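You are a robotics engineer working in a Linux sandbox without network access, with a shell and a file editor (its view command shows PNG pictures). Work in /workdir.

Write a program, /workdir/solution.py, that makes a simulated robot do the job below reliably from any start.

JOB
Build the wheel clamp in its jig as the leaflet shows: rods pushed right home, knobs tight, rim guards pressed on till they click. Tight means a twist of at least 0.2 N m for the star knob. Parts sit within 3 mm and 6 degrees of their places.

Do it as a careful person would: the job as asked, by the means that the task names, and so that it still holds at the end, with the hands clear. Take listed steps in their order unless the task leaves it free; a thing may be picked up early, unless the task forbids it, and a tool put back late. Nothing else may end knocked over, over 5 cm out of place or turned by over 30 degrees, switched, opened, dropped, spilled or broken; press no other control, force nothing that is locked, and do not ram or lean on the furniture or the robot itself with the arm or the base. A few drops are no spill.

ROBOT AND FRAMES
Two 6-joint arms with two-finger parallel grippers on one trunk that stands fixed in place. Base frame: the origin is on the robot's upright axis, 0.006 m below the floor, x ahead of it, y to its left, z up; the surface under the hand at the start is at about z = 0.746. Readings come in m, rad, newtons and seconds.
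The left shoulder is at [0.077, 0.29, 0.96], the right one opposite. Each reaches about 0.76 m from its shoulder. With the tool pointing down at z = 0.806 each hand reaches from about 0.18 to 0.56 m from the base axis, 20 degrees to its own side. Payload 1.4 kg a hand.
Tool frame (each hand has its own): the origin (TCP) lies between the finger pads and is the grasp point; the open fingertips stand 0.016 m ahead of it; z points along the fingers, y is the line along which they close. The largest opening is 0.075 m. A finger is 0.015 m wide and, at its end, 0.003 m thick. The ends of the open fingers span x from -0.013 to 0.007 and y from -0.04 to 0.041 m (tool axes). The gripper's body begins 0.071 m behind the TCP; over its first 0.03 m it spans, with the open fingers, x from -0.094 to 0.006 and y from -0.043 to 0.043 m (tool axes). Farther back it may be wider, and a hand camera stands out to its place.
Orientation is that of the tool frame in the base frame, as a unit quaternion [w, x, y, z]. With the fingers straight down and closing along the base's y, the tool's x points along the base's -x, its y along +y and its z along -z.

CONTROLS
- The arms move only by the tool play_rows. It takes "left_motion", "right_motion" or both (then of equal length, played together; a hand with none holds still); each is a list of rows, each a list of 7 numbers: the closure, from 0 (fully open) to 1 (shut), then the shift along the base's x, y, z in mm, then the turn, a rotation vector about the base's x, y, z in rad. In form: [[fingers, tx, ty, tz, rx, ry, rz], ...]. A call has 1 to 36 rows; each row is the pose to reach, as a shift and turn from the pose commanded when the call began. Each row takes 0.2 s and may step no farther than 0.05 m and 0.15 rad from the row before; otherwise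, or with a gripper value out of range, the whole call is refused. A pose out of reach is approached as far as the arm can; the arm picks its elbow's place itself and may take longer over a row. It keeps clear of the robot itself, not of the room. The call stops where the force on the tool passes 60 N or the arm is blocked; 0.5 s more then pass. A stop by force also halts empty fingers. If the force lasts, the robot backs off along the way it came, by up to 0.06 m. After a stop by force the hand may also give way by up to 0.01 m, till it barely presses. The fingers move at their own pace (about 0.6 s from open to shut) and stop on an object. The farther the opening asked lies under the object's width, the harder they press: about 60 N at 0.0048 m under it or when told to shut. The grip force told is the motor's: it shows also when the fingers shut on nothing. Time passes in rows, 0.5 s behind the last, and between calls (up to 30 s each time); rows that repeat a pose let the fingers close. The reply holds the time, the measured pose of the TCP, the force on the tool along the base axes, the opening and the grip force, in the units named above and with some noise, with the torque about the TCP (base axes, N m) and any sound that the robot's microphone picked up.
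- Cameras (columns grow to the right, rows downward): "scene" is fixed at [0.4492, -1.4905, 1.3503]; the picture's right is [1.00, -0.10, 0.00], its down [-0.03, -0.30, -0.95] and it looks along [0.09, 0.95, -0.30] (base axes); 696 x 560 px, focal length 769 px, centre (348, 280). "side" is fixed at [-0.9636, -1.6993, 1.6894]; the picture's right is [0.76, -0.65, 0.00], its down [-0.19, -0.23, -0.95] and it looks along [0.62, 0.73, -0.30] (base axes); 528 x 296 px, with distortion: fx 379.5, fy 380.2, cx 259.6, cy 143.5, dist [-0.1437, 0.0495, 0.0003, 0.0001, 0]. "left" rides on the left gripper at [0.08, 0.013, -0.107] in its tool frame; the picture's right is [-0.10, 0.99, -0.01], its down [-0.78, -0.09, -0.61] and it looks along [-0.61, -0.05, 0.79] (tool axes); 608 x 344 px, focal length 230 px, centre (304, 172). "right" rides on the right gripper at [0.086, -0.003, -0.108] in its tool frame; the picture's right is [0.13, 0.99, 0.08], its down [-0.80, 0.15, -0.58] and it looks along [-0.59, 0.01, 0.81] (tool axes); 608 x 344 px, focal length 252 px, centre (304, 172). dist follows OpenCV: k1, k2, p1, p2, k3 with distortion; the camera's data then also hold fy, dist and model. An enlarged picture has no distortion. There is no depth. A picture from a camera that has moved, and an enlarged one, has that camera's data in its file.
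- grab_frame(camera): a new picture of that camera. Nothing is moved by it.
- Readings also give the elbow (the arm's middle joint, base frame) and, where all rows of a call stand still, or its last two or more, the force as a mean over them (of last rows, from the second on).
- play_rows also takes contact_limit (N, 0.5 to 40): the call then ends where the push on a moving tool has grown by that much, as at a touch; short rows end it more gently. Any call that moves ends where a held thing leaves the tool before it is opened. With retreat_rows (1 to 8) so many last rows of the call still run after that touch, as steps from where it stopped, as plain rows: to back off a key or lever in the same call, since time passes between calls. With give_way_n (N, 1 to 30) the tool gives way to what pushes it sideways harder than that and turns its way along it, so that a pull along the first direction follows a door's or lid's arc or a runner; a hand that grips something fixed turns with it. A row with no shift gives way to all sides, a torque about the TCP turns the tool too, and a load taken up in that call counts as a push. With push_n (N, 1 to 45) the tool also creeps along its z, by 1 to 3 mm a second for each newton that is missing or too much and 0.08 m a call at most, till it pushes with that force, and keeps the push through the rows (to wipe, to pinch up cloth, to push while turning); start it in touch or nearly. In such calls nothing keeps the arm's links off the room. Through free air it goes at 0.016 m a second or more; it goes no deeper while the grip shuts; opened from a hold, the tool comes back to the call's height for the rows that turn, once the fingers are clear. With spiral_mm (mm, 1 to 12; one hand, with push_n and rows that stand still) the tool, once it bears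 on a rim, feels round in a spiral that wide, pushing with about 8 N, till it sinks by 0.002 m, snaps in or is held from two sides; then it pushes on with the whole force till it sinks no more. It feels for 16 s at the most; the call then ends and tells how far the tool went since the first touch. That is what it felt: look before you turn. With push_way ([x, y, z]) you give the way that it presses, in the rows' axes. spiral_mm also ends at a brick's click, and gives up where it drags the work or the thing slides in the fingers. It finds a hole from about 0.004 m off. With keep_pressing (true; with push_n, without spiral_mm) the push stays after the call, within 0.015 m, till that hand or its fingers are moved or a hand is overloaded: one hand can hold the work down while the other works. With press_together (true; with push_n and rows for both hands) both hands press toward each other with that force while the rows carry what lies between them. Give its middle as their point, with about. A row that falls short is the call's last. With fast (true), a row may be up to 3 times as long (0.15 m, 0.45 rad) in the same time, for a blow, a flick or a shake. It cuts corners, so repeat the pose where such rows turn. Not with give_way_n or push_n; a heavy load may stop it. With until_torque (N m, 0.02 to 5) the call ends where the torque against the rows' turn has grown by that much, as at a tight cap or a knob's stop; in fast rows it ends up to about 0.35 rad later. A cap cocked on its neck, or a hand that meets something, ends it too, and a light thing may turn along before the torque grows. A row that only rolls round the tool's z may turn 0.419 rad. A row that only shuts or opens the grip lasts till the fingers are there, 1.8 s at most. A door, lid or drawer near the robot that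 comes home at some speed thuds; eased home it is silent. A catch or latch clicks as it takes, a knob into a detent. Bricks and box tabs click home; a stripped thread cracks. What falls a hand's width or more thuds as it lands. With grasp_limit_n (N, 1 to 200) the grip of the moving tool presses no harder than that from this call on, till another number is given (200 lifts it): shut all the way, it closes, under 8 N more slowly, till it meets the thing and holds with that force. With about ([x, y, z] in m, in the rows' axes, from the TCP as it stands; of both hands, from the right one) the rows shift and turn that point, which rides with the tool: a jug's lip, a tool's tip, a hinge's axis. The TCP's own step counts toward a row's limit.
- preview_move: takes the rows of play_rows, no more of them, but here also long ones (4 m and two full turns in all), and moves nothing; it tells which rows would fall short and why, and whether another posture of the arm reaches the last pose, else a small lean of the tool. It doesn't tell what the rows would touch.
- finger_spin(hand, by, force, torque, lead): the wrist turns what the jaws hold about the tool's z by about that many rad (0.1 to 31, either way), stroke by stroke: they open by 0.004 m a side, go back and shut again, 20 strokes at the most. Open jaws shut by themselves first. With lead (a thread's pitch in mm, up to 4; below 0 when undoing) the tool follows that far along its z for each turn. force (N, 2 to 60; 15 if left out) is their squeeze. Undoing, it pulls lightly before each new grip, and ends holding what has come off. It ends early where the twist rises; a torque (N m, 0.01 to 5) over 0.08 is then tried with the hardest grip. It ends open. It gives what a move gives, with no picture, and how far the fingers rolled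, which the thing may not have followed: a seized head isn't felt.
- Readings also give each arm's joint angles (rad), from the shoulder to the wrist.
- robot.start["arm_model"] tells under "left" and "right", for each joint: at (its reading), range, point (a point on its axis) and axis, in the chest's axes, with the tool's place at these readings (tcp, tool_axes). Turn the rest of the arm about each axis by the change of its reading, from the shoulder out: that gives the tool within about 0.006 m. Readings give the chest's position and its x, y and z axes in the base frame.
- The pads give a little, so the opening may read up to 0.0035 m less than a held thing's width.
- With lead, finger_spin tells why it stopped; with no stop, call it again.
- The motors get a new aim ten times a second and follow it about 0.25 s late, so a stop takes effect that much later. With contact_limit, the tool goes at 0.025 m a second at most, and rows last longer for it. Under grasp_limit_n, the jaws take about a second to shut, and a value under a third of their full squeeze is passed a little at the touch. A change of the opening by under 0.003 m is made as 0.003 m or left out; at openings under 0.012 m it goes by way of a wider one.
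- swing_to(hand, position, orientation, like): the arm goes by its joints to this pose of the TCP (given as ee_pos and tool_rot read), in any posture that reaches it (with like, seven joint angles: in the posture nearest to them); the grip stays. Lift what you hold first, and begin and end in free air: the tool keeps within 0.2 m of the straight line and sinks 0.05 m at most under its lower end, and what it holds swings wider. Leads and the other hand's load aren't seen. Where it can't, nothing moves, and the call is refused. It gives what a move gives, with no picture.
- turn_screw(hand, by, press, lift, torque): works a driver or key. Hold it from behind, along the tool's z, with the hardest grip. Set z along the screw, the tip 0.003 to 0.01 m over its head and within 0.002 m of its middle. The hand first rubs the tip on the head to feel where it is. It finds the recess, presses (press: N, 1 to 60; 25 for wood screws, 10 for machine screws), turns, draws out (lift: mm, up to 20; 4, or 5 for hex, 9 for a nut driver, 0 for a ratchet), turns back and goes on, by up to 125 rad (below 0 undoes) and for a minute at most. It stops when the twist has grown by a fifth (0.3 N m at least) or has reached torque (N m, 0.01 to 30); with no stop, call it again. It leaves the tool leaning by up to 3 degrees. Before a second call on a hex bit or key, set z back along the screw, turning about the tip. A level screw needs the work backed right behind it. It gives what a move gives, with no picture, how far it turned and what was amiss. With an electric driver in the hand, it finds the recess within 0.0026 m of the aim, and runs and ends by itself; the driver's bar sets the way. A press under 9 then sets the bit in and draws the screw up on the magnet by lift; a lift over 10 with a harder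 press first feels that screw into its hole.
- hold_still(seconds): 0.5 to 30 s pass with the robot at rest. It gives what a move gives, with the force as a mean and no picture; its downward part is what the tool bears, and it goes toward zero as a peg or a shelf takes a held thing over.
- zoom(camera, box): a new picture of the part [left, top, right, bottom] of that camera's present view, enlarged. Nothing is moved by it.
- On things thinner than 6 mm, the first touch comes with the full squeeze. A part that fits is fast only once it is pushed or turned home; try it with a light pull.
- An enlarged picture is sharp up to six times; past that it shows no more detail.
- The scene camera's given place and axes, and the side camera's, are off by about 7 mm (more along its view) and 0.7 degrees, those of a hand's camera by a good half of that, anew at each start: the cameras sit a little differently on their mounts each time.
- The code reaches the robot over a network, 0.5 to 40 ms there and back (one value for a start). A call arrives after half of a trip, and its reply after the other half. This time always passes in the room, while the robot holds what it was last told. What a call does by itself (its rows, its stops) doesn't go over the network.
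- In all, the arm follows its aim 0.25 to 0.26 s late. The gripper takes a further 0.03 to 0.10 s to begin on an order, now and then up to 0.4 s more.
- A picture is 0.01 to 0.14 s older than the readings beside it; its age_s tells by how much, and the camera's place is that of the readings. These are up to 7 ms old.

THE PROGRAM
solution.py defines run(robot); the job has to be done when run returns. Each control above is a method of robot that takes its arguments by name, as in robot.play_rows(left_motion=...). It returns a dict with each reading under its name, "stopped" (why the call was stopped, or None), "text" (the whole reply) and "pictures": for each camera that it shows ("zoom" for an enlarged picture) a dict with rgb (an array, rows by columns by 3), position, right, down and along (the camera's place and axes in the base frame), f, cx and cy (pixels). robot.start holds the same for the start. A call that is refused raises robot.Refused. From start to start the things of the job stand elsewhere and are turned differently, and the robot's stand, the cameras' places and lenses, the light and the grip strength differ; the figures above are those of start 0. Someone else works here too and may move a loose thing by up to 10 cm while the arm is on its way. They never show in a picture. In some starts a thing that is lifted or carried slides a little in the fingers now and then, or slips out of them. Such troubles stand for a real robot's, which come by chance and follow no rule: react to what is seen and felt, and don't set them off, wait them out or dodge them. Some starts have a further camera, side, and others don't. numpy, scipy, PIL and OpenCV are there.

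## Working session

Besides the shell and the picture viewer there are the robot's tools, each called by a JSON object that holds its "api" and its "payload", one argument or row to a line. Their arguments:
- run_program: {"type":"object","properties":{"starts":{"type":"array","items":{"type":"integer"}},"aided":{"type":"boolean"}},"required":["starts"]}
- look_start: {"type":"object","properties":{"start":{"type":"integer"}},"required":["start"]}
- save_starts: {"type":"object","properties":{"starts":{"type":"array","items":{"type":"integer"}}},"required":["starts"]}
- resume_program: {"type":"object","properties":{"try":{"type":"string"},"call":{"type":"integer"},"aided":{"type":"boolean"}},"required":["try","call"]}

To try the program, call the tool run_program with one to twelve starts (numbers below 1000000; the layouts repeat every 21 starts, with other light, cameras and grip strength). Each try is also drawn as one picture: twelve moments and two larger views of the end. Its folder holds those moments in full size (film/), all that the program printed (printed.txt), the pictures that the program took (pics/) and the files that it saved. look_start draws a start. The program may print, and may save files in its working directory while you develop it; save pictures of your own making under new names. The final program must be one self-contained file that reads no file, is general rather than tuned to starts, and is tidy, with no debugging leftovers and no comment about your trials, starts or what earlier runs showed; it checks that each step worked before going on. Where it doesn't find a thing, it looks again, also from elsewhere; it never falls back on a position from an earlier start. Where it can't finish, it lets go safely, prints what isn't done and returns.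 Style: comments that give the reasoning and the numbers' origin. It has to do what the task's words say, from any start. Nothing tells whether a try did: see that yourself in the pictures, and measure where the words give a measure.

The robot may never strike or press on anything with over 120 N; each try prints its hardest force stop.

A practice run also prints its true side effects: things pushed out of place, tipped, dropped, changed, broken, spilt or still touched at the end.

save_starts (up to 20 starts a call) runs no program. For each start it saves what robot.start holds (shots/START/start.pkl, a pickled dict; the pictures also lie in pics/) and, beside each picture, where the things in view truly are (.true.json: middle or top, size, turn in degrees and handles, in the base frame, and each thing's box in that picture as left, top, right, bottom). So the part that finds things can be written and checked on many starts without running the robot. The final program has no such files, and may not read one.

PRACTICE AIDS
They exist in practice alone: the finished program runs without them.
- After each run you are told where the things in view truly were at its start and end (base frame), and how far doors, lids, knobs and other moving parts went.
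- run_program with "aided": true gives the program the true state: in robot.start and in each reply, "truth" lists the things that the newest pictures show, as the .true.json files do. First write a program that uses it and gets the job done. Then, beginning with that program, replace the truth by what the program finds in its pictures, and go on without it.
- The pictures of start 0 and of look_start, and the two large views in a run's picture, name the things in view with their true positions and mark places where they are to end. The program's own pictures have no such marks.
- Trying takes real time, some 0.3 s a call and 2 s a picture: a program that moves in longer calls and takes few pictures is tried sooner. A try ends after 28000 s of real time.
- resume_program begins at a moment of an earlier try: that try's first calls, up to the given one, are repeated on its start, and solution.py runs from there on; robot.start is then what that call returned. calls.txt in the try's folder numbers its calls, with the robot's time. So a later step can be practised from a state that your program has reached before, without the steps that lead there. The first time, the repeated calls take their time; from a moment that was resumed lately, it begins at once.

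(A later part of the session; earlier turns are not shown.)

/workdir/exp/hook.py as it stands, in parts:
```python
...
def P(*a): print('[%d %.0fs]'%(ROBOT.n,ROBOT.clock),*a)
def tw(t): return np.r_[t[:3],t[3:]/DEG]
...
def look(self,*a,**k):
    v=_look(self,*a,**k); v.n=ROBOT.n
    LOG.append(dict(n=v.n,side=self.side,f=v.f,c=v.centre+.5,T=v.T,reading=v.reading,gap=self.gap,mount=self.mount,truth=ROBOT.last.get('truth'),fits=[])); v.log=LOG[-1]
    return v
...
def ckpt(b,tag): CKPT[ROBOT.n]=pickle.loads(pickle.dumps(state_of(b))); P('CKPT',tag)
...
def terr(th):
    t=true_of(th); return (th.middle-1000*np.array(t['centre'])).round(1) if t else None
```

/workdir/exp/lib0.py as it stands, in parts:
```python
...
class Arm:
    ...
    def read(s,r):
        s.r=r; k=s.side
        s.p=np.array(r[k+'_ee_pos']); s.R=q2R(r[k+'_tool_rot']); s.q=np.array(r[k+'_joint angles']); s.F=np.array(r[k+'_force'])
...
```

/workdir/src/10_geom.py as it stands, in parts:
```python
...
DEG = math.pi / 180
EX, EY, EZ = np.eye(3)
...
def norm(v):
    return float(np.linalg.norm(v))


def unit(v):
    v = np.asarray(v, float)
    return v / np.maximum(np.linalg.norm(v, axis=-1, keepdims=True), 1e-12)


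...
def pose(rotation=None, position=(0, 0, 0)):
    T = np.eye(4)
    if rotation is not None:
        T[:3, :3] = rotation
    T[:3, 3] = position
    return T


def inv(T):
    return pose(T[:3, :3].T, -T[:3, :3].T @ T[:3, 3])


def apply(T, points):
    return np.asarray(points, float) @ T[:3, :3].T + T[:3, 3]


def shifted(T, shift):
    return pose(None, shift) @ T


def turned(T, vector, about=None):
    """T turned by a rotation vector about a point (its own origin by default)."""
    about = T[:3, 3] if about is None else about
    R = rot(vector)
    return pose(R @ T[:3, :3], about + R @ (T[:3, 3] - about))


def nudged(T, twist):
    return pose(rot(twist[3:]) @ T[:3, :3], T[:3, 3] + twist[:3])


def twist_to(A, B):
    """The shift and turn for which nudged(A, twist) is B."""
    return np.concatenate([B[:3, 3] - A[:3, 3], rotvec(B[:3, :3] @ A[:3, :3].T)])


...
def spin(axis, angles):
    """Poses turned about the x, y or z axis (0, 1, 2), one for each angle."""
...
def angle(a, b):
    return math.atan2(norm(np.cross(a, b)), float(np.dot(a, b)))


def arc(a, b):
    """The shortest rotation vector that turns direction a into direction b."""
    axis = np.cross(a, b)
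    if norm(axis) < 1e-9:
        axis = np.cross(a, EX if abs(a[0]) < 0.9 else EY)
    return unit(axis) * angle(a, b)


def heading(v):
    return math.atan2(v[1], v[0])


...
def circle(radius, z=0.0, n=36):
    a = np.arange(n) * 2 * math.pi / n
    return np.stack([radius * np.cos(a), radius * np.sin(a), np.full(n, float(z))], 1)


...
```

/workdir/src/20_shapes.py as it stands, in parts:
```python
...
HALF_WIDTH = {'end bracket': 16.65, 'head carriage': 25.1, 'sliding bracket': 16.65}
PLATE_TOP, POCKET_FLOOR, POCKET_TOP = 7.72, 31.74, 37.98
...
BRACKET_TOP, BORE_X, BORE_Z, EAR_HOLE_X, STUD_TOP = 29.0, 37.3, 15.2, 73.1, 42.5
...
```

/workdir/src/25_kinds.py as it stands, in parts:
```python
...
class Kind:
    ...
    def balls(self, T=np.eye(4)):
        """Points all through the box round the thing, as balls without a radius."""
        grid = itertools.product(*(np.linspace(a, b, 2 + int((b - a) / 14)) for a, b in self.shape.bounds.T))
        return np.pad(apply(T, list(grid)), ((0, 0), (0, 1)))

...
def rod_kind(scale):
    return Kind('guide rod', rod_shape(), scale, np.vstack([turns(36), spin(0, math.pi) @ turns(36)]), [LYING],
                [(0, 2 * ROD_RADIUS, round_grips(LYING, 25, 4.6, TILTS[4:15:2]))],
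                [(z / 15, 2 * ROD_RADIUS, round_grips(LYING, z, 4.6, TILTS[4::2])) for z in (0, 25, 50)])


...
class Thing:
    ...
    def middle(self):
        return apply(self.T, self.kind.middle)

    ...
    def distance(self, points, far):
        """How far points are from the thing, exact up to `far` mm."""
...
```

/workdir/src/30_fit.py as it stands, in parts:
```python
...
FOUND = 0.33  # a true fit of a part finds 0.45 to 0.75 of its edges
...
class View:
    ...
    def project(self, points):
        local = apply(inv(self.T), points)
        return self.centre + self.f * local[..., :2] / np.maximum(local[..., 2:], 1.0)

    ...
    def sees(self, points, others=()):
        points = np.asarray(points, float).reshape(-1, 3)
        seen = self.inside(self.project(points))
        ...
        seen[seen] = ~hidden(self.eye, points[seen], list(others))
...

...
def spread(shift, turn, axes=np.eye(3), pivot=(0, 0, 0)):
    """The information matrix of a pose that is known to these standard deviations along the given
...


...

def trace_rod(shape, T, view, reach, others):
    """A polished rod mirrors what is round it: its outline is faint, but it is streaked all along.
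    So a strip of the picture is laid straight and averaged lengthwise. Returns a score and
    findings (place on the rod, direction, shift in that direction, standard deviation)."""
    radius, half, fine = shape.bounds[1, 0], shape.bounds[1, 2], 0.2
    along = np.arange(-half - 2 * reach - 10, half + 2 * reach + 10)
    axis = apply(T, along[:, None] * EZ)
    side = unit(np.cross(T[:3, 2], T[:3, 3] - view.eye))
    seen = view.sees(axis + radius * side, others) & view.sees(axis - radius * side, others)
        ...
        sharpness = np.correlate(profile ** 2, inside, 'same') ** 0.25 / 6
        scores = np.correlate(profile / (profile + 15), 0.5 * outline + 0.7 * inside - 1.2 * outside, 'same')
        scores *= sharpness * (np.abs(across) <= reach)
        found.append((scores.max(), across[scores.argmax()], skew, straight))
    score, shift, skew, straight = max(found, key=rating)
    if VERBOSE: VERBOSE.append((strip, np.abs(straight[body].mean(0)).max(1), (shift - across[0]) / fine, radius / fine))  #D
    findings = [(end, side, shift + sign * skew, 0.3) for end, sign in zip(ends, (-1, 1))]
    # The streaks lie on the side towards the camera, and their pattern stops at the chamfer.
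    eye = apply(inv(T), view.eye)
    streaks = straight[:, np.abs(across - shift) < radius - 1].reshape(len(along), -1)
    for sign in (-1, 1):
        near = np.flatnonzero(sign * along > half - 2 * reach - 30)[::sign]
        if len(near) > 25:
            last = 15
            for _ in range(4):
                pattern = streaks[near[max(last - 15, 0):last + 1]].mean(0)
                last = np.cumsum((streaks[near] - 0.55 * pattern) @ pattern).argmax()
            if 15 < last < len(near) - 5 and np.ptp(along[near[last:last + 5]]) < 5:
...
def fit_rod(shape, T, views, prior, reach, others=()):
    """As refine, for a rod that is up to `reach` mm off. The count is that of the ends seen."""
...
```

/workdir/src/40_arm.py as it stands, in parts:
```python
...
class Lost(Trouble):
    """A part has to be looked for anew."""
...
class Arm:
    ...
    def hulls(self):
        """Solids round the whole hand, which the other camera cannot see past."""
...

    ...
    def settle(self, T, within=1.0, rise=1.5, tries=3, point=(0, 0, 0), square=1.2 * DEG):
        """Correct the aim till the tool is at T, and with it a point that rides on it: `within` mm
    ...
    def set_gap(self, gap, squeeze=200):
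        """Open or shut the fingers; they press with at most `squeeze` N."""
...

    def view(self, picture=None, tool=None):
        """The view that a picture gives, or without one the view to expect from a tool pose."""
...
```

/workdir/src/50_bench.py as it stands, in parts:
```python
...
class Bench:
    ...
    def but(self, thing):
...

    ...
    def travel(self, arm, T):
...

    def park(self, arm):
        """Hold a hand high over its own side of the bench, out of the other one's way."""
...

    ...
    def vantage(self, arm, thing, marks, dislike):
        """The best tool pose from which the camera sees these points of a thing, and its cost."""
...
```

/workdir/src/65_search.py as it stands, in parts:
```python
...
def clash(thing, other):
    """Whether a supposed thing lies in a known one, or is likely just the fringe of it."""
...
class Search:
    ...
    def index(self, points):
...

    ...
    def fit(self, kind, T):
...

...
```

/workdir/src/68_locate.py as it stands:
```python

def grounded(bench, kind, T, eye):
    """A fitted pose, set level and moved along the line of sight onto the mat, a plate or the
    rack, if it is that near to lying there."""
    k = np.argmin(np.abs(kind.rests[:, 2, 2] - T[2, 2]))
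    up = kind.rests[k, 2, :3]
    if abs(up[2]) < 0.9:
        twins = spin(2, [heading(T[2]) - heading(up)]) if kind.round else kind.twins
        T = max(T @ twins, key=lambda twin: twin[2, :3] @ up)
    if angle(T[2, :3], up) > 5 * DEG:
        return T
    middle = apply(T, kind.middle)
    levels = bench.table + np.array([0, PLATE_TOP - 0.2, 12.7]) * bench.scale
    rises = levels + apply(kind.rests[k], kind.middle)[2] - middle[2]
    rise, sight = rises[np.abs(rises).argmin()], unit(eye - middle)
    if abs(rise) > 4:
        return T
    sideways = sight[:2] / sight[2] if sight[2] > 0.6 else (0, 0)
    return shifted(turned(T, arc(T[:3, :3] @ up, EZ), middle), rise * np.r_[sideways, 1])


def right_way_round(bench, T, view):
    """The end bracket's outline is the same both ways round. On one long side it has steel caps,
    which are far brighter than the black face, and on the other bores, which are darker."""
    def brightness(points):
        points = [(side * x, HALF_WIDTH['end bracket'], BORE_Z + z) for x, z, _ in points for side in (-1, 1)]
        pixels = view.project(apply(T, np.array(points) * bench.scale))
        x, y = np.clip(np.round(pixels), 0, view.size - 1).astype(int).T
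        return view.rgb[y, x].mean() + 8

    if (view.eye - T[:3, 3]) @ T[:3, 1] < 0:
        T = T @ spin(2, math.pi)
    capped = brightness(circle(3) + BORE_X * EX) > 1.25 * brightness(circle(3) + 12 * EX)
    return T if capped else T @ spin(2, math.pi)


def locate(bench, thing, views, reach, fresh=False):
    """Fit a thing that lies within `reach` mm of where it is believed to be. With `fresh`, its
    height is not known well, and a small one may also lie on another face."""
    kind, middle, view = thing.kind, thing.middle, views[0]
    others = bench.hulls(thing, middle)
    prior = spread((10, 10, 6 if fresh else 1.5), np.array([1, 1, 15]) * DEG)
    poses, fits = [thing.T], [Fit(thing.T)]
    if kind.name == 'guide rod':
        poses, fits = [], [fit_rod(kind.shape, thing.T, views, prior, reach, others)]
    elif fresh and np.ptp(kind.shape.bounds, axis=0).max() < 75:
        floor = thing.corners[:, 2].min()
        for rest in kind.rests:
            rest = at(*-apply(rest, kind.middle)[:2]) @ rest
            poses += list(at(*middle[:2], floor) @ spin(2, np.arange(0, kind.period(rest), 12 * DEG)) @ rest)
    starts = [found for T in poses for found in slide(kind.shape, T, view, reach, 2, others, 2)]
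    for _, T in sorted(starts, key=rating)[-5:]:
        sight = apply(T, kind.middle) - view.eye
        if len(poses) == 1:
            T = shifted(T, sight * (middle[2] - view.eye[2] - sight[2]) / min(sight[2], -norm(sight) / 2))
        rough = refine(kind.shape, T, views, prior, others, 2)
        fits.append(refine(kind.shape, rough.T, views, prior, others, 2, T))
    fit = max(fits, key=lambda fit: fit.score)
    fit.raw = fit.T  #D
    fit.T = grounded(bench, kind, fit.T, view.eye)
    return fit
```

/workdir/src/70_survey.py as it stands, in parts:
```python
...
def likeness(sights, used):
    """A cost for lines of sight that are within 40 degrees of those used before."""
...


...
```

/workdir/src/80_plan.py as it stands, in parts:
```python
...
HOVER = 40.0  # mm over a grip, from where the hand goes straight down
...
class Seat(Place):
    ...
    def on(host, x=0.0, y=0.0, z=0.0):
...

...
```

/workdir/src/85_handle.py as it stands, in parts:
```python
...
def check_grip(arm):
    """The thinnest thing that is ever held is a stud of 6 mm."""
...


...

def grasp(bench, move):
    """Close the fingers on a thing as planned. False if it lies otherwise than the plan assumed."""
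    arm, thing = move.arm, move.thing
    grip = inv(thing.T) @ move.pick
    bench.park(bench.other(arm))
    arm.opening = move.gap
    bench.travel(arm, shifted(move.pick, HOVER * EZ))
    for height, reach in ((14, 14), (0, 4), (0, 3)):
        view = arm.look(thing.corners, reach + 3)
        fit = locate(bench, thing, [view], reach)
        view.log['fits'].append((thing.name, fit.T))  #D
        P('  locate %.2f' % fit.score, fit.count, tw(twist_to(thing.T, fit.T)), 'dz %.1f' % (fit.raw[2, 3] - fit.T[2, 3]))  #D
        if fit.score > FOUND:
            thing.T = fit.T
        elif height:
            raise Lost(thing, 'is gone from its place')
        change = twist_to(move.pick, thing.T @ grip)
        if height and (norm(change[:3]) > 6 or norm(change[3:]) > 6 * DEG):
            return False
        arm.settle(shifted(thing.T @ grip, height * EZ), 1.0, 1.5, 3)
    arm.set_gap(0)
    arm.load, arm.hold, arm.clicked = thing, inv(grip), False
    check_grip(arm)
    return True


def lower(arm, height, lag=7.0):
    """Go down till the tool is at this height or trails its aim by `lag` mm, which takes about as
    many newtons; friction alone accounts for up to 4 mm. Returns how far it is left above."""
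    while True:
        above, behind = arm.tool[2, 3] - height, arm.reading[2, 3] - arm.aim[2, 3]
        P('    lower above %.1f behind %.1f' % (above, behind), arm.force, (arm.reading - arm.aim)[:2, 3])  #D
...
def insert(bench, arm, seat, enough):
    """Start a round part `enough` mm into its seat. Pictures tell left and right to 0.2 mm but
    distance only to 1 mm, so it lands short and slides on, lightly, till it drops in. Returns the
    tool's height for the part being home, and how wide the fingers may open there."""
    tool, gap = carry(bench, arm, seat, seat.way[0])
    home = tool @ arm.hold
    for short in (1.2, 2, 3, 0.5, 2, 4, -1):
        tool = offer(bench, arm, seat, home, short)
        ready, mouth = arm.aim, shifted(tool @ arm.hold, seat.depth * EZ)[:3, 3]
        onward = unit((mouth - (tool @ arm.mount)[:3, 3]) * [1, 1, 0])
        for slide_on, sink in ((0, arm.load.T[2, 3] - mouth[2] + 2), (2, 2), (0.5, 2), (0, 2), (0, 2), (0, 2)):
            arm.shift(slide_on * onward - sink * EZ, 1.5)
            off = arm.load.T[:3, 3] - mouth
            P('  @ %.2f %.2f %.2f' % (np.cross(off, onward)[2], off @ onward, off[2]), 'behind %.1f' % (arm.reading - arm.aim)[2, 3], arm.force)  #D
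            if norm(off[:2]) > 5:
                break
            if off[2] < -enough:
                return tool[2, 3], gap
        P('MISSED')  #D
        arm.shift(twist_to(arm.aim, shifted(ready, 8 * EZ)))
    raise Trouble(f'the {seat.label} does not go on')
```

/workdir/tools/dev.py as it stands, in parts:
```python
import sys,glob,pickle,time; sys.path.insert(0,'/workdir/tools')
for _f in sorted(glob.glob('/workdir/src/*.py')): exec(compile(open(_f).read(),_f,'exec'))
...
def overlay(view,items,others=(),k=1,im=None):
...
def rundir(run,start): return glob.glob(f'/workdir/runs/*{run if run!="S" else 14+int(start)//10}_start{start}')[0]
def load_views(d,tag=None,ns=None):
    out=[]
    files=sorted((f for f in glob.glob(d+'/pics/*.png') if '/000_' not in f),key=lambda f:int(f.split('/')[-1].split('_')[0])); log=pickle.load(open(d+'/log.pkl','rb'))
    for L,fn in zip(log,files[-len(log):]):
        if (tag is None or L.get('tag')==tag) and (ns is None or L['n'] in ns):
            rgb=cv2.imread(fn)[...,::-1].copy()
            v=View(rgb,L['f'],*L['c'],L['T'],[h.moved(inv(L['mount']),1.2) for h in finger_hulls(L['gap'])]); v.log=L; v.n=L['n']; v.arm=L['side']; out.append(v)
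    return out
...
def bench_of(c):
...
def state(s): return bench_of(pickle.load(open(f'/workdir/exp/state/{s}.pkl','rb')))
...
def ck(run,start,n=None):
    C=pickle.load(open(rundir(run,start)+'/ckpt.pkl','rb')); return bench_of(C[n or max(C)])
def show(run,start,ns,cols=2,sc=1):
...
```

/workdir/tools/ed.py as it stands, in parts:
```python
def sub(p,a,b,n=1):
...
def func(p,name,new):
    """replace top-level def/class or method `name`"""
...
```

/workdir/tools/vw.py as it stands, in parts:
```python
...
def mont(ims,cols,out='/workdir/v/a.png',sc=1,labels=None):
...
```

View /workdir/v/a.png

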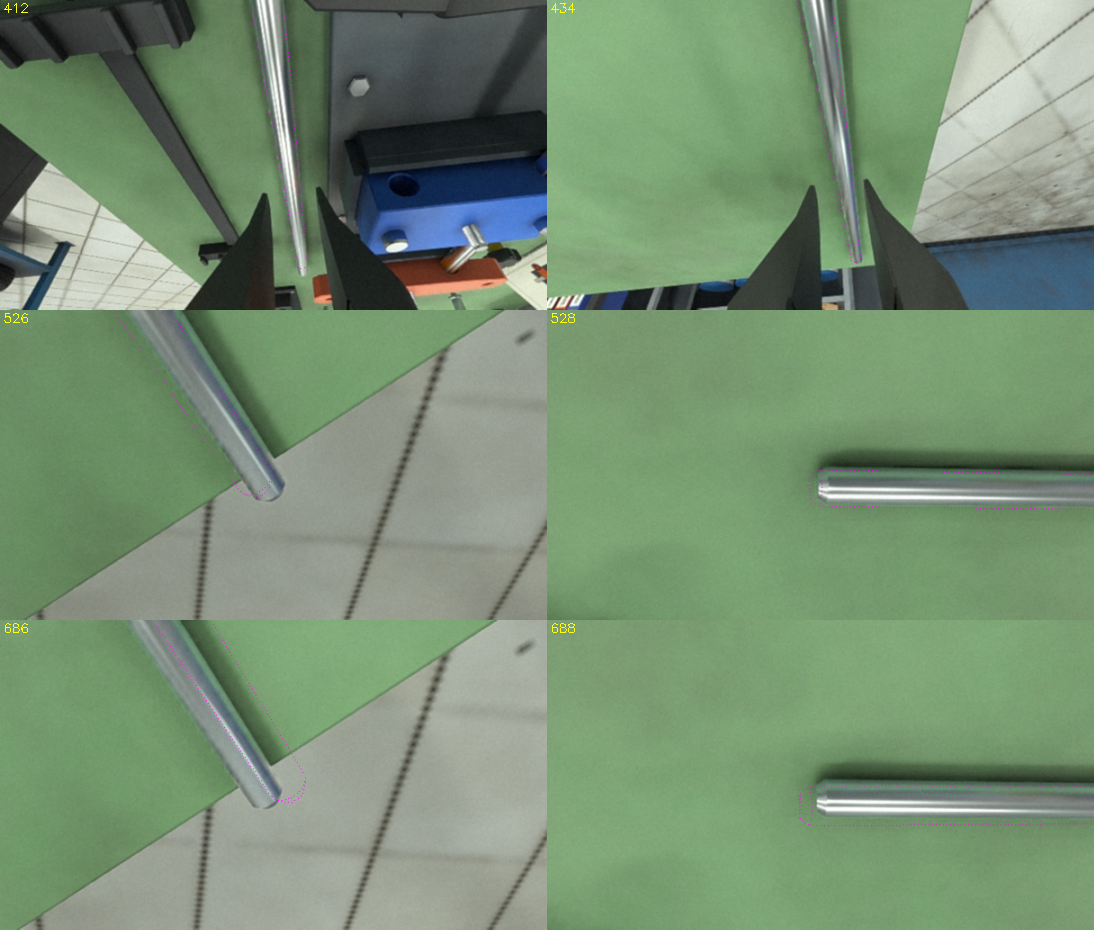

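```bash
cd /workdir && python3 - <<'E'
import sys; sys.path.insert(0,'tools')
from ed import *
func('30_','trace_rod','''
def greenness(rgb):
    """How green colours are, in the same measure for light and shade."""
    return np.log(np.maximum(rgb, 0) + 8) @ np.float32([-0.5, 1, -0.5])


def rod_end(rows, inside, outside):
    """In which of these cross sections, that begin on a rod, its chamfer begins; or None."""
    slopes = np.gradient(rows, axis=1)[:, inside > 0].reshape(len(rows), -1)
    cues = np.array([np.abs(slopes).mean(1), greenness(rows) @ (outside - inside)])
    usual = np.maximum(np.median(cues[:, :30], axis=1), (0.5, 0.08))
    last = np.cumsum(np.minimum((cues.T / usual).max(1), 0.9) - 0.5).argmax()
    # Chamfer and background may be streaked as well, but not in the same pattern.
    first = max(last - 22, 0)
    pattern = slopes[first:first + 15].mean(0)
    last = first + np.cumsum((slopes[first:last + 5] - 0.5 * pattern) @ pattern).argmax()
    return last if 15 < last < len(rows) - 6 else None


def trace_rod(shape, T, view, reach, others):
    """A polished rod mirrors what is round it: its outline is faint, but its back is grey and
    streaked all along. So a strip of the picture is laid straight and averaged lengthwise. Returns
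    a score and findings (place on the rod, direction, shift that way, standard deviation)."""
    def straightened(image, rows, offsets, skew):
        columns = (offsets - across[0] + skew * (2 * along[rows, None] - ends.sum()) / np.ptp(ends)) / fine
        return cv2.remap(image, np.dstack(np.broadcast_arrays(columns, rows[:, None])).astype(np.float32),
                         None, cv2.INTER_LINEAR, borderMode=cv2.BORDER_REPLICATE)

    radius, half, fine = shape.bounds[1, 0], shape.bounds[1, 2], 0.2
    along = np.arange(-half - 8 * reach, half + 8 * reach)
    axis = apply(T, along[:, None] * EZ)
    side = unit(np.cross(T[:3, 2], T[:3, 3] - view.eye))
    seen = view.sees(axis + 0.7 * radius * side, others) & view.sees(axis - 0.7 * radius * side, others)
    along, axis = along[seen], axis[seen]
    body = np.flatnonzero(np.abs(along) < half - 5)
    if len(body) < 20:
        return 0.0, []
    across = np.arange(-radius - reach - 4, radius + reach + 4, fine)
    pixels = view.project(axis[:, None] + across[:, None] * side).astype(np.float32)
    strip = cv2.remap(view.rgb.astype(np.float32), pixels, None, cv2.INTER_CUBIC, borderMode=cv2.BORDER_REPLICATE)
    strip = cv2.GaussianBlur(strip, (5, 1), 0)
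    cues = np.dstack([np.clip(np.gradient(strip, fine, axis=1), -120, 120), greenness(strip)])
    # The rod's back is where it mirrors the room above the horizon, and not the plain mat.
    offsets = np.arange(-50, 51) * fine
    beyond = np.abs(offsets) - radius
    mirrored = 2 * np.arcsin(np.clip(offsets / radius, -1, 1)) - math.asin(side[2])
    outline, inside, outside = (zone / zone.sum() for zone in (
        np.exp(-(beyond / 0.2) ** 2), (beyond < -0.6) & (np.abs(mirrored) < 90 * DEG), np.abs(beyond - 2) < 1))
    found = []
    for skew in np.arange(-1, 1, 0.25 / reach) * min(reach, np.ptp(ends) / 20):
        profile = straightened(cues, body, across, skew).mean(0)
        slope, green = np.abs(profile[:, :3]).max(1), profile[:, 3]
        sharpness = np.correlate(slope ** 2, inside, 'same') ** 0.25 / 6
        streaked = np.correlate(slope / (slope + 15), 0.5 * outline + 0.7 * inside - 1.2 * outside, 'same')
        grey = np.min([np.correlate(green, 2 * outside * (sign * offsets > 0) - inside, 'same') for sign in (-1, 1)], 0)
        scores = sharpness * (streaked + 0.5 * np.maximum(grey, 0) / (abs(grey.max()) + 0.08)) * (np.abs(across) <= reach)
        found.append((scores.max(), across[scores.argmax()], skew))
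    score, shift, skew = max(found)
    findings = [(end, side, shift + sign * skew, 0.3) for end, sign in zip(ends, (-1, 1))]
    eye, places = apply(inv(T), view.eye), []
    for sign, run in itertools.product((-1, 1), np.split(np.arange(len(along)), np.flatnonzero(np.diff(along) > 1.5) + 1)):
        rows = run[sign * along[run] > half - 6 * reach - 30][::sign]
        if len(rows) > 25 and sign * along[rows[0]] < half - 15 < sign * along[rows[-1]]:
            last = rod_end(straightened(strip, rows, shift + offsets, skew), inside, outside)
            if last:
                # What shows is the side towards the camera, some 0.8 radii over the axis.
                slant = (eye[2] - along[rows[last]]) / norm(eye[:2])
                findings.append((0, T[:3, 2], along[rows[last]] + 0.8 * radius * slant + sign * (3 - half), 0.7 + slant ** 2))
    return float(score), findings
''')
sub('30_',"    eye, places = apply(inv(T), view.eye), []\n","    eye = apply(inv(T), view.eye)\n")
E
cat > tools/rodeval.py <<'E'
import sys; sys.path.insert(0,'/workdir/tools')
from dev import *
rng=np.random.default_rng(0); ims=[]; lab=[]
def run(d,b,tag):
    log=pickle.load(open(d+'/log.pkl','rb'))
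    pairs=[(a['n'],c['n']) for a,c in zip(log,log[1:]) if all(len(x.get('fits',[]))==1 and x['fits'][0][0]=='guide rod' for x in (a,c)) and np.allclose(a['fits'][0][1],c['fits'][0][1])]
    for p in pairs[:9]:
        V=load_views(d,ns=p); T=V[0].log['fits'][0][1]; sh=b.kinds['guide rod'].shape
        near=min((t for t in b.things if t.name=='guide rod'),key=lambda t:norm((t.T-T)[:3,3]))
        others=b.hulls(near,T[:3,3]); prior=spread((10,10,6),np.array([1,1,15])*DEG)
        T0=nudged(T,np.r_[rng.normal(0,3),rng.normal(0,15),0,0,0,rng.normal(0,.01)])
        f=fit_rod(sh,T0,V,prior,18,others); tr=[trace_rod(sh,f.T,v,3,others) for v in V]
        e=[x[2] for s,F in tr for x in F if x[0]==0]
        print(tag,p[0],'%.2f %.2f'%(tr[0][0],tr[1][0]),'h %.1f'%(f.T[2,3]-b.table-6.4*b.scale),'ends',np.round(e,1),end=' | ')
        if min(tr[0][0],tr[1][0])>0.33 and (len(e)<2 or np.ptp(e)>6):
            for v in V: ims.append(overlay(v,[(sh,f.T)])); lab.append(f'{tag} {v.n}')
    print()
for st in range(20):
    try: run(rundir('S',st),state(st),st)
    except Exception as e: print(st,repr(e))
for st in (1,3,6,16): run(rundir('028',st),ck('028',st,min(pickle.load(open(rundir('028',st)+'/ckpt.pkl','rb')))),f'b{st}')
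if ims: mont(ims[:16],4,labels=lab[:16],sc=0.6)
E
python3 tools/rodeval.py
```

```text
Traceback (most recent call last):
  File "/workdir/tools/rodeval.py", line 21, in <module>
    for st in (1,3,6,16): run(rundir('028',st),ck('028',st,min(pickle.load(open(rundir('028',st)+'/ckpt.pkl','rb')))),f'b{st}')
                          ~~~^^^^^^^^^^^^^^^^^^^^^^^^^^^^^^^^^^^^^^^^^^^^^^^^^^^^^^^^^^^^^^^^^^^^^^^^^^^^^^^^^^^^^^^^^^^^^^^^^^
  File "/workdir/tools/rodeval.py", line 12, in run
    f=fit_rod(sh,T0,V,prior,18,others); tr=[trace_rod(sh,f.T,v,3,others) for v in V]
  File "/workdir/src/30_fit.py", line 294, in fit_rod
    traces = [trace_rod(shape, T, view, reach, others) for view in views]
              ~~~~~~~~~^^^^^^^^^^^^^^^^^^^^^^^^^^^^^^^
  File "/workdir/src/30_fit.py", line 268, in trace_rod
    for skew in np.arange(-1, 1, 0.25 / reach) * min(reach, np.ptp(ends) / 20):
                                                                   ^^^^
NameError: name 'ends' is not defined
```

```bash
cd /workdir && python3 - <<'E'
import sys; sys.path.insert(0,'tools')
from ed import *
sub('30_',"    across = np.arange(-radius - reach - 4, radius + reach + 4, fine)\n","    ends, across = along[body[[0, -1]]], np.arange(-radius - reach - 4, radius + reach + 4, fine)\n")
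import pickle,glob
L=pickle.load(open(glob.glob('runs/*14_start3/log.pkl')[0],'rb')); print([(l['n'],l.get('tag'),[f[0] for f in l.get('fits',[])]) for l in L][-16:-10], L[-1].keys())
E
tools/pr 014 3 400 | grep rod
```

```text
[(67, 'survey', []), (69, 'survey', []), (71, 'survey', []), (74, 'survey', []), (76, 'survey', []), (78, 'survey', [])] dict_keys(['n', 'side', 'f', 'c', 'T', 'reading', 'gap', 'mount', 'truth', 'fits', 'tag'])
```

```bash
cd /workdir && python3 - <<'E'
s=open('tools/rodeval.py').read()
i=s.index('for st in range(20)'); j=s.index('if ims:')
s=s[:i]+'''for d in sorted(sum((glob.glob(f'/workdir/runs/{r}_start*') for r in sys.argv[1:]),[])):
    try: C=pickle.load(open(d+'/ckpt.pkl','rb')); b=bench_of(C[min(C)])
    except Exception as e: continue
    run(d,b,d[15:].replace('_start',':'))
'''+s[j:]
open('tools/rodeval.py','w').write(s)
E
python3 tools/rodeval.py 016 017 018 019 028
```

```text
28:1 103 0.94 1.36 h 14.1 ends [-0.6  1.1] | 28:1 107 1.06 1.31 h 16.4 ends [ 0.3 -0.1] | 
28:16 102 1.03 0.94 h 1.2 ends [-0.7  1.7] | 28:16 107 0.19 0.47 h -1.8 ends [-0.6] | 28:16 112 0.85 0.82 h 3.1 ends [-0.9  1.6] | 
28:3 103 0.97 0.84 h 1.8 ends [ 1.1 -0.3] | 28:3 109 1.02 0.78 h 7.1 ends [ 0.6 -0.3] | 
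28:6 104 1.35 0.97 h -6.2 ends [ 1.4 -2. ] | 28:6 110 1.16 0.88 h 0.1 ends [-0.7  1. ] | 28:6 343 0.78 0.67 h -3.5 ends [] | 28:6 444 0.96 0.00 h 0.2 ends [-0.9] | 28:6 446 1.13 0.01 h 0.0 ends [-6.9 -1. ] | 28:6 526 0.56 0.83 h 2.6 ends [2.1] | 28:6 530 0.00 0.53 h 4.7 ends [5.8] | 28:6 534 0.32 0.37 h 13.0 ends [21.2] | 28:6 606 0.56 0.77 h 1.5 ends [1.9] | 
```

```bash
cd /workdir && cat > /tmp/t.py <<'E'
import sys; sys.path.insert(0,'tools')
from dev import *
ims=[];lab=[]
def go(st,ckn,ns,near,reach=14,sz=1.5):
    b=ck('028',st,ckn); th=min((t for t in b.things if t.name=='guide rod'),key=lambda t:norm(t.middle[:2]-near))
    V=load_views(rundir('028',st),ns=ns); t=time.time()
    f=fit_rod(th.shape,th.T,V,spread((10,10,sz),np.array([1,1,15])*DEG),reach,b.hulls(th,th.middle))
    print(ns,'%.2f'%f.score,f.count,f.T[:3,3],th.middle,'%.1fs'%(time.time()-t))
    for v in V: ims.append(overlay(v,[(th.shape,f.T)])); lab.append(v.n)
go(6,211,[104,107],(518,73),18,6); go(6,409,[412],(518,73)); go(6,434,[434],(419,459)); go(3,253,[256],(314,47)); go(3,253,[258],(314,47))
mont(ims,2,labels=lab,sc=0.9)
E
python3 /tmp/t.py
```

```text
[104, 107] 0.98 2 [518.58  74.79 737.9 ] [518.49  73.05 738.21] 0.1s
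[412] 0.83 0 [515.65  73.05 738.21] [518.49  73.05 738.21] 0.1s
[434] 0.46 1 [418.19 463.16 742.46] [420.   460.   742.46] 0.1s
[256] 1.02 0 [304.94  47.71 757.65] [313.94  47.18 757.62] 0.1s
[258] 1.03 0 [304.56  47.75 757.64] [313.94  47.18 757.62] 0.0s
```

View /workdir/v/a.png

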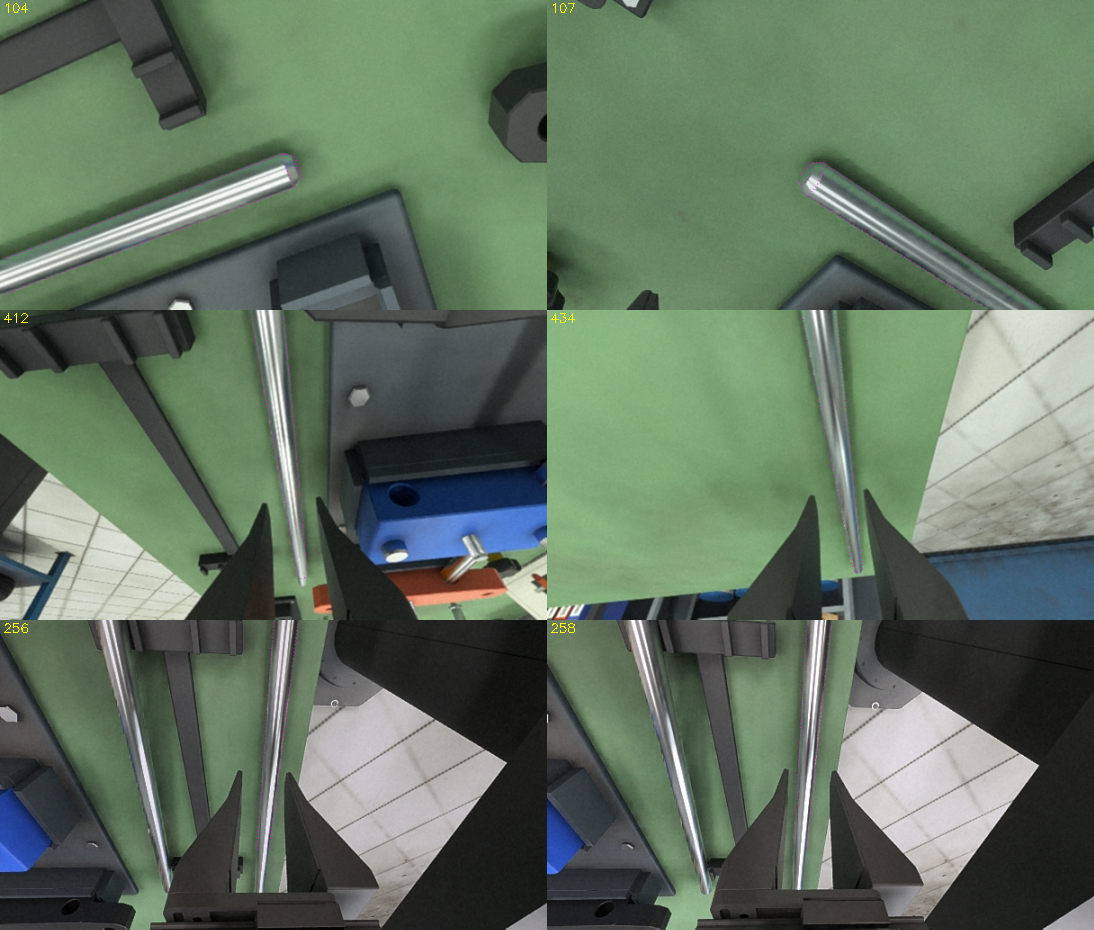

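```bash
cd /workdir && sed -n '/^def jig_shape/,$p' src/20_shapes.py | sed -n '1,200p' | grep -v '^$' | awk '/^def (jig|holder|rack)_shape/,/return/' ; sed -n '/^class Fit/,/^def /p' src/30_fit.py | head -12; sed -n 1,22p src/20_shapes.py | tail -16
```

```text
def jig_shape():
    shape = Shape()
    # The plate's edges are rounded, so it only hides things and is not fitted.
    shape.hulls.append(Hull([rectangle(66, 157.6, z) for z in (0, PLATE_TOP - 0.3)]))
    for name, y in POCKET_Y.items():
        half, centre = HALF_WIDTH[name] + 0.52, y * EY
        shape.hulls.append(Hull([rectangle(52.94, half, z) + centre for z in (0, POCKET_FLOOR)]))
        shape.mark(rectangle(46.58, half - 0.35, POCKET_FLOOR + 0.43) + centre, EZ)
        walls = ((54.2, half - 0.13, PLATE_TOP), (half, 52.94, POCKET_FLOOR)) * 2
        for k, (inner, length, foot) in enumerate(walls):
            section = ((inner, foot), (inner + 6.26, PLATE_TOP), (inner + 6.26, POCKET_TOP),
                       (inner + 1.98, POCKET_TOP), (inner, POCKET_TOP - 2.77))
            shape.loft([apply(at(y=y) @ spin(2, k * 90 * DEG), [(x, end, z) for x, z in section])
                        for end in (length, -length)])
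    for x, y in itertools.product((-55.87, 55.87), (-63.81, 61.05)):
        shape.lathe([(5.43, PLATE_TOP), (5.43, 10.47), (5.08, 10.82)], at(x, y), n=6)
    return shape
def holder_shape():
    shape = Shape()
    shape.block(44.7, 104.5, 1.2, 7.4)
    shape.block(14.7, 93, 7.4, 27.8, x=20.6)
    for y in np.arange(-1.5, 2) * 52.3:
        shape.mark(circle(5.2, 27.8) + [20.6, y, 0], EZ)
    return shape
def rack_shape():
    shape = Shape()
    shape.block(6.9, 94.4, 0, 3.8)
    for y in (-101.6, 101.6):
        shape.block(36.8, 7.2, 0, 12.7, y=y)
        for x in (-32.2, -13.9, 13.9, 32.2):
            shape.block(1.6, 7.2, 12.7, 17.9, x, y)
    return shape
class Fit:
    """A fitted pose T, the share of its edges that were found (score), how many edge points
    were in sight (count), and the information matrix that the pictures give on the pose."""

    def __init__(self, T, score=0.0, count=0, info=np.zeros((6, 6))):
        self.T, self.score, self.count, self.info = T, score, count, info


# Stages of a fit: picture level, and the first and last width (pixels) of the matching window.
STAGES = ((2, 2.5, 1.2), (1, 2.2, 1.0), (0, 2.0, 1.0), (0, 1.0, 0.7))



# Jig frame: on the table under the blue pocket, x along the pockets, y towards the black one.
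POCKET_Y = {'end bracket': 121.96, 'head carriage': 0.0, 'sliding bracket': -121.76}
HALF_WIDTH = {'end bracket': 16.65, 'head carriage': 25.1, 'sliding bracket': 16.65}
PLATE_TOP, POCKET_FLOOR, POCKET_TOP = 7.72, 31.74, 37.98
# Bracket frame: the middle of its underside, with the jig's axes when it is seated.
BRACKET_TOP, BORE_X, BORE_Z, EAR_HOLE_X, STUD_TOP = 29.0, 37.3, 15.2, 73.1, 42.5
# Round parts have z along their axis, from the end that goes on first; a rod from its middle.
ROD_RADIUS, ROD_HALF = 6.4, 158.0
CLAW_PIN, CLAW_SHOULDER, CLAW_LENGTH = 17.8, 49.8, 61.0
GUARD_RADIUS, GUARD_LENGTH = 8.83, 21.37
KNOB_HEIGHT = 28.4


def jig_shape():
    shape = Shape()
```

```bash
cd /workdir && python3 - <<'E'
import sys; sys.path.insert(0,'tools')
from ed import *
sub('30_',"** 0.25 / 6\n","** 0.25 / 8\n")
func('68_','grounded','''
SHELVES = {'jig': PLATE_TOP, 'holder': 7.4, 'rack': 12.7}  # what else a part may lie on, and how high


def levelled(kind, T):
    """A fitted pose, set flat on a face if it is within 5 degrees of that."""
    up = kind.rests[np.argmin(np.abs(kind.rests[:, 2, 2] - T[2, 2])), 2, :3]
    if abs(up[2]) < 0.9:
        twins = spin(2, [heading(T[2]) - heading(up)]) if kind.round else kind.twins
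        T = max(T @ twins, key=lambda twin: twin[2, :3] @ up)
    return turned(T, arc(T[:3, :3] @ up, EZ), apply(T, kind.middle)) if angle(T[2, :3], up) < 5 * DEG else T


def grounded(bench, kind, T, eye):
    """A fitted pose, moved along the line of sight onto what the thing lies on. Far from the jig,
    where the arms were measured, a camera's height is off by up to 4 mm."""
    points, levels = kind.balls(T)[:, :3], [bench.table]
    for other in bench.things:
        if other.name in SHELVES:
            points[:, 2] = bench.table + SHELVES[other.name] * bench.scale
            if other.distance(points, 10).min() < 2:
                levels.append(points[0, 2])
    rises = np.array(levels) - apply(T, kind.shape.corners)[:, 2].min()
    rise, sight = rises[np.abs(rises).argmin()], unit(eye - apply(T, kind.middle))
    if abs(rise) > 5 and rises[0] < 0:
        return T
    return shifted(T, rise * (sight / sight[2] if sight[2] > 0.6 else EZ))
''')
sub('68_',"prior = spread((10, 10, 6 if fresh else 1.5), np.array([1, 1, 15]) * DEG)","prior = spread((10, 10, 6 if fresh else 2.5), np.array([1.5, 1.5, 15]) * DEG)")
sub('68_',"""    fit.raw = fit.T  #D
    fit.T = grounded(bench, kind, fit.T, view.eye)
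    return fit""","""    seen = levelled(kind, fit.T)
    for view in views: view.log['fits'].append((thing.name, seen))  #D
    P('  locate', thing.name, '%.2f' % fit.score, fit.count, tw(twist_to(thing.T, seen)), 'dz %.1f' % (seen - grounded(bench, kind, seen, view.eye))[2, 3], terr(Thing(kind, seen)))  #D
    if fit.score < FOUND or fresh and not fit.count:
        return None
    thing.T = grounded(bench, kind, seen, view.eye)
    return seen""")
sub('68_',"""    \"\"\"Fit a thing that lies within `reach` mm of where it is believed to be. With `fresh`, its
    height is not known well, and a small one may also lie on another face.\"\"\"""","""    \"\"\"Find a thing within `reach` mm of where it is believed to be, and note where it lies.
    With `fresh`, its height is not known well, a small one may also lie on another face, and of a
    rod an end has to show. Returns its pose as this camera sees it, or None if it is not there.\"\"\"""")
func('70_','inspect','''
def side_view(bench, rod, arms=None, ends=(-1, 1), used=()):
    """A picture of one half of a rod, from the side: it is too long to be seen well all at once."""
    def dislike(sights):
        return 4 * np.abs(sights @ rod.T[:3, 2]) + 6 * np.abs(sights[:, 2] - 0.65) + 2 * likeness(sights, used)

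    halves = [apply(rod.T, np.linspace(0, end * (rod.shape.bounds[1, 2] + 25), 12)[:, None] * EZ) for end in ends]
    half = min(halves, key=lambda half: min(bench.vantage(arm, rod, half[5:], dislike)[0] for arm in arms or bench.arms))
    return bench.face(rod, half[5:], dislike, arms).look(half, 35)


def inspect(bench, thing):
    """Look at a supposed part from close by and measure its pose. False if it is not there."""
    if thing.name == 'guide rod':
        views = [side_view(bench, thing, ends=[1])]
        views.append(side_view(bench, thing, ends=[-1], used=[-views[0].T[:3, 2]]))
    else:
        # The end bracket's way round shows on its long sides.
        liked = 4 * thing.T[:3, 1] if thing.name == 'end bracket' else EZ
        views = [bench.face(thing, thing.marks, lambda sights: -np.abs(sights @ liked)).look(thing.corners, 18)]
    seen = locate(bench, thing, views, 18, fresh=True)
    if seen is not None and thing.name == 'end bracket' and not right_way_round(bench, seen, views[0]):
        thing.T = thing.T @ spin(2, math.pi)
    return seen is not None and not any(clash(thing, other) for other in bench.but(thing))
''')
func('68_','right_way_round','''
def right_way_round(bench, T, view):
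    """The end bracket's outline is the same both ways round. On one long side it has steel caps,
    which are far brighter than the black face, and on the other bores, which are darker."""
    def brightness(points):
        points = [(side * x, face * HALF_WIDTH['end bracket'], BORE_Z + z) for x, z, _ in points for side in (-1, 1)]
        pixels = view.project(apply(T, np.array(points) * bench.scale))
        x, y = np.clip(np.round(pixels), 0, view.size - 1).astype(int).T
        return view.rgb[y, x].mean() + 8

    face = np.sign((view.eye - T[:3, 3]) @ T[:3, 1])
    return (brightness(circle(3) + BORE_X * EX) > 1.25 * brightness(circle(3) + 12 * EX)) == (face > 0)
''')
func('85_','grasp','''
def grasp(bench, move):
    """Close the fingers on a thing as planned. False if it lies otherwise than the plan assumed."""
    arm, thing = move.arm, move.thing
    grip = inv(thing.T) @ move.pick
    bench.park(bench.other(arm))
    arm.opening = move.gap
    bench.travel(arm, shifted(move.pick, HOVER * EZ))
    views = [arm.look(thing.corners, 17)]
    seen = locate(bench, thing, views, 14)
    if seen is not None and thing.name == 'guide rod':
        # From above neither its ends nor its height show, and taken off centre it would droop.
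        views.append(side_view(bench, thing, [arm]))
        seen = locate(bench, thing, views, 12, fresh=True)
    if seen is None:
        raise Lost(thing, 'is gone from its place')
    change = twist_to(move.pick, thing.T @ grip)
    if norm(change[:3]) > 8 or norm(change[3:]) > 6 * DEG:
        return False
    if len(views) > 1:
        bench.travel(arm, shifted(move.pick, HOVER * EZ))
    for height in (14, 0):
        arm.settle(shifted(seen @ grip, height * EZ), 1.0, 1.5, 3)
        closer = locate(bench, Thing(thing.kind, seen), [arm.look(thing.corners, 8)], 4, known=thing)
        seen = seen if closer is None else closer
    arm.settle(seen @ grip, 1.0, 1.5, 3)
    arm.set_gap(0)
    arm.load, arm.hold, arm.clicked, thing.taken_from = thing, inv(grip), False, thing.T
    check_grip(arm)
    return True
''')
sub('85_',"""        closer = locate(bench, Thing(thing.kind, seen), [arm.look(thing.corners, 8)], 4, known=thing)
""","""        closer = locate(bench, thing, [arm.look(thing.corners, 8)], 4, believed=seen)
""")
s=open('src/68_locate.py').read(); print(s[s.index('def locate'):])
E
```

```text
def locate(bench, thing, views, reach, fresh=False):
    """Find a thing within `reach` mm of where it is believed to be, and note where it lies.
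    With `fresh`, its height is not known well, a small one may also lie on another face, and of a
    rod an end has to show. Returns its pose as this camera sees it, or None if it is not there."""
    kind, middle, view = thing.kind, thing.middle, views[0]
    others = bench.hulls(thing, middle)
    prior = spread((10, 10, 6 if fresh else 2.5), np.array([1.5, 1.5, 15]) * DEG)
    poses, fits = [thing.T], [Fit(thing.T)]
    if kind.name == 'guide rod':
        poses, fits = [], [fit_rod(kind.shape, thing.T, views, prior, reach, others)]
    elif fresh and np.ptp(kind.shape.bounds, axis=0).max() < 75:
        floor = thing.corners[:, 2].min()
        for rest in kind.rests:
            rest = at(*-apply(rest, kind.middle)[:2]) @ rest
            poses += list(at(*middle[:2], floor) @ spin(2, np.arange(0, kind.period(rest), 12 * DEG)) @ rest)
    starts = [found for T in poses for found in slide(kind.shape, T, view, reach, 2, others, 2)]
    for _, T in sorted(starts, key=rating)[-5:]:
        sight = apply(T, kind.middle) - view.eye
        if len(poses) == 1:
            T = shifted(T, sight * (middle[2] - view.eye[2] - sight[2]) / min(sight[2], -norm(sight) / 2))
        rough = refine(kind.shape, T, views, prior, others, 2)
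        fits.append(refine(kind.shape, rough.T, views, prior, others, 2, T))
    fit = max(fits, key=lambda fit: fit.score)
    seen = levelled(kind, fit.T)
    for view in views: view.log['fits'].append((thing.name, seen))  #D
    P('  locate', thing.name, '%.2f' % fit.score, fit.count, tw(twist_to(thing.T, seen)), 'dz %.1f' % (seen - grounded(bench, kind, seen, view.eye))[2, 3], terr(Thing(kind, seen)))  #D
    if fit.score < FOUND or fresh and not fit.count:
        return None
    thing.T = grounded(bench, kind, seen, view.eye)
    return seen
```

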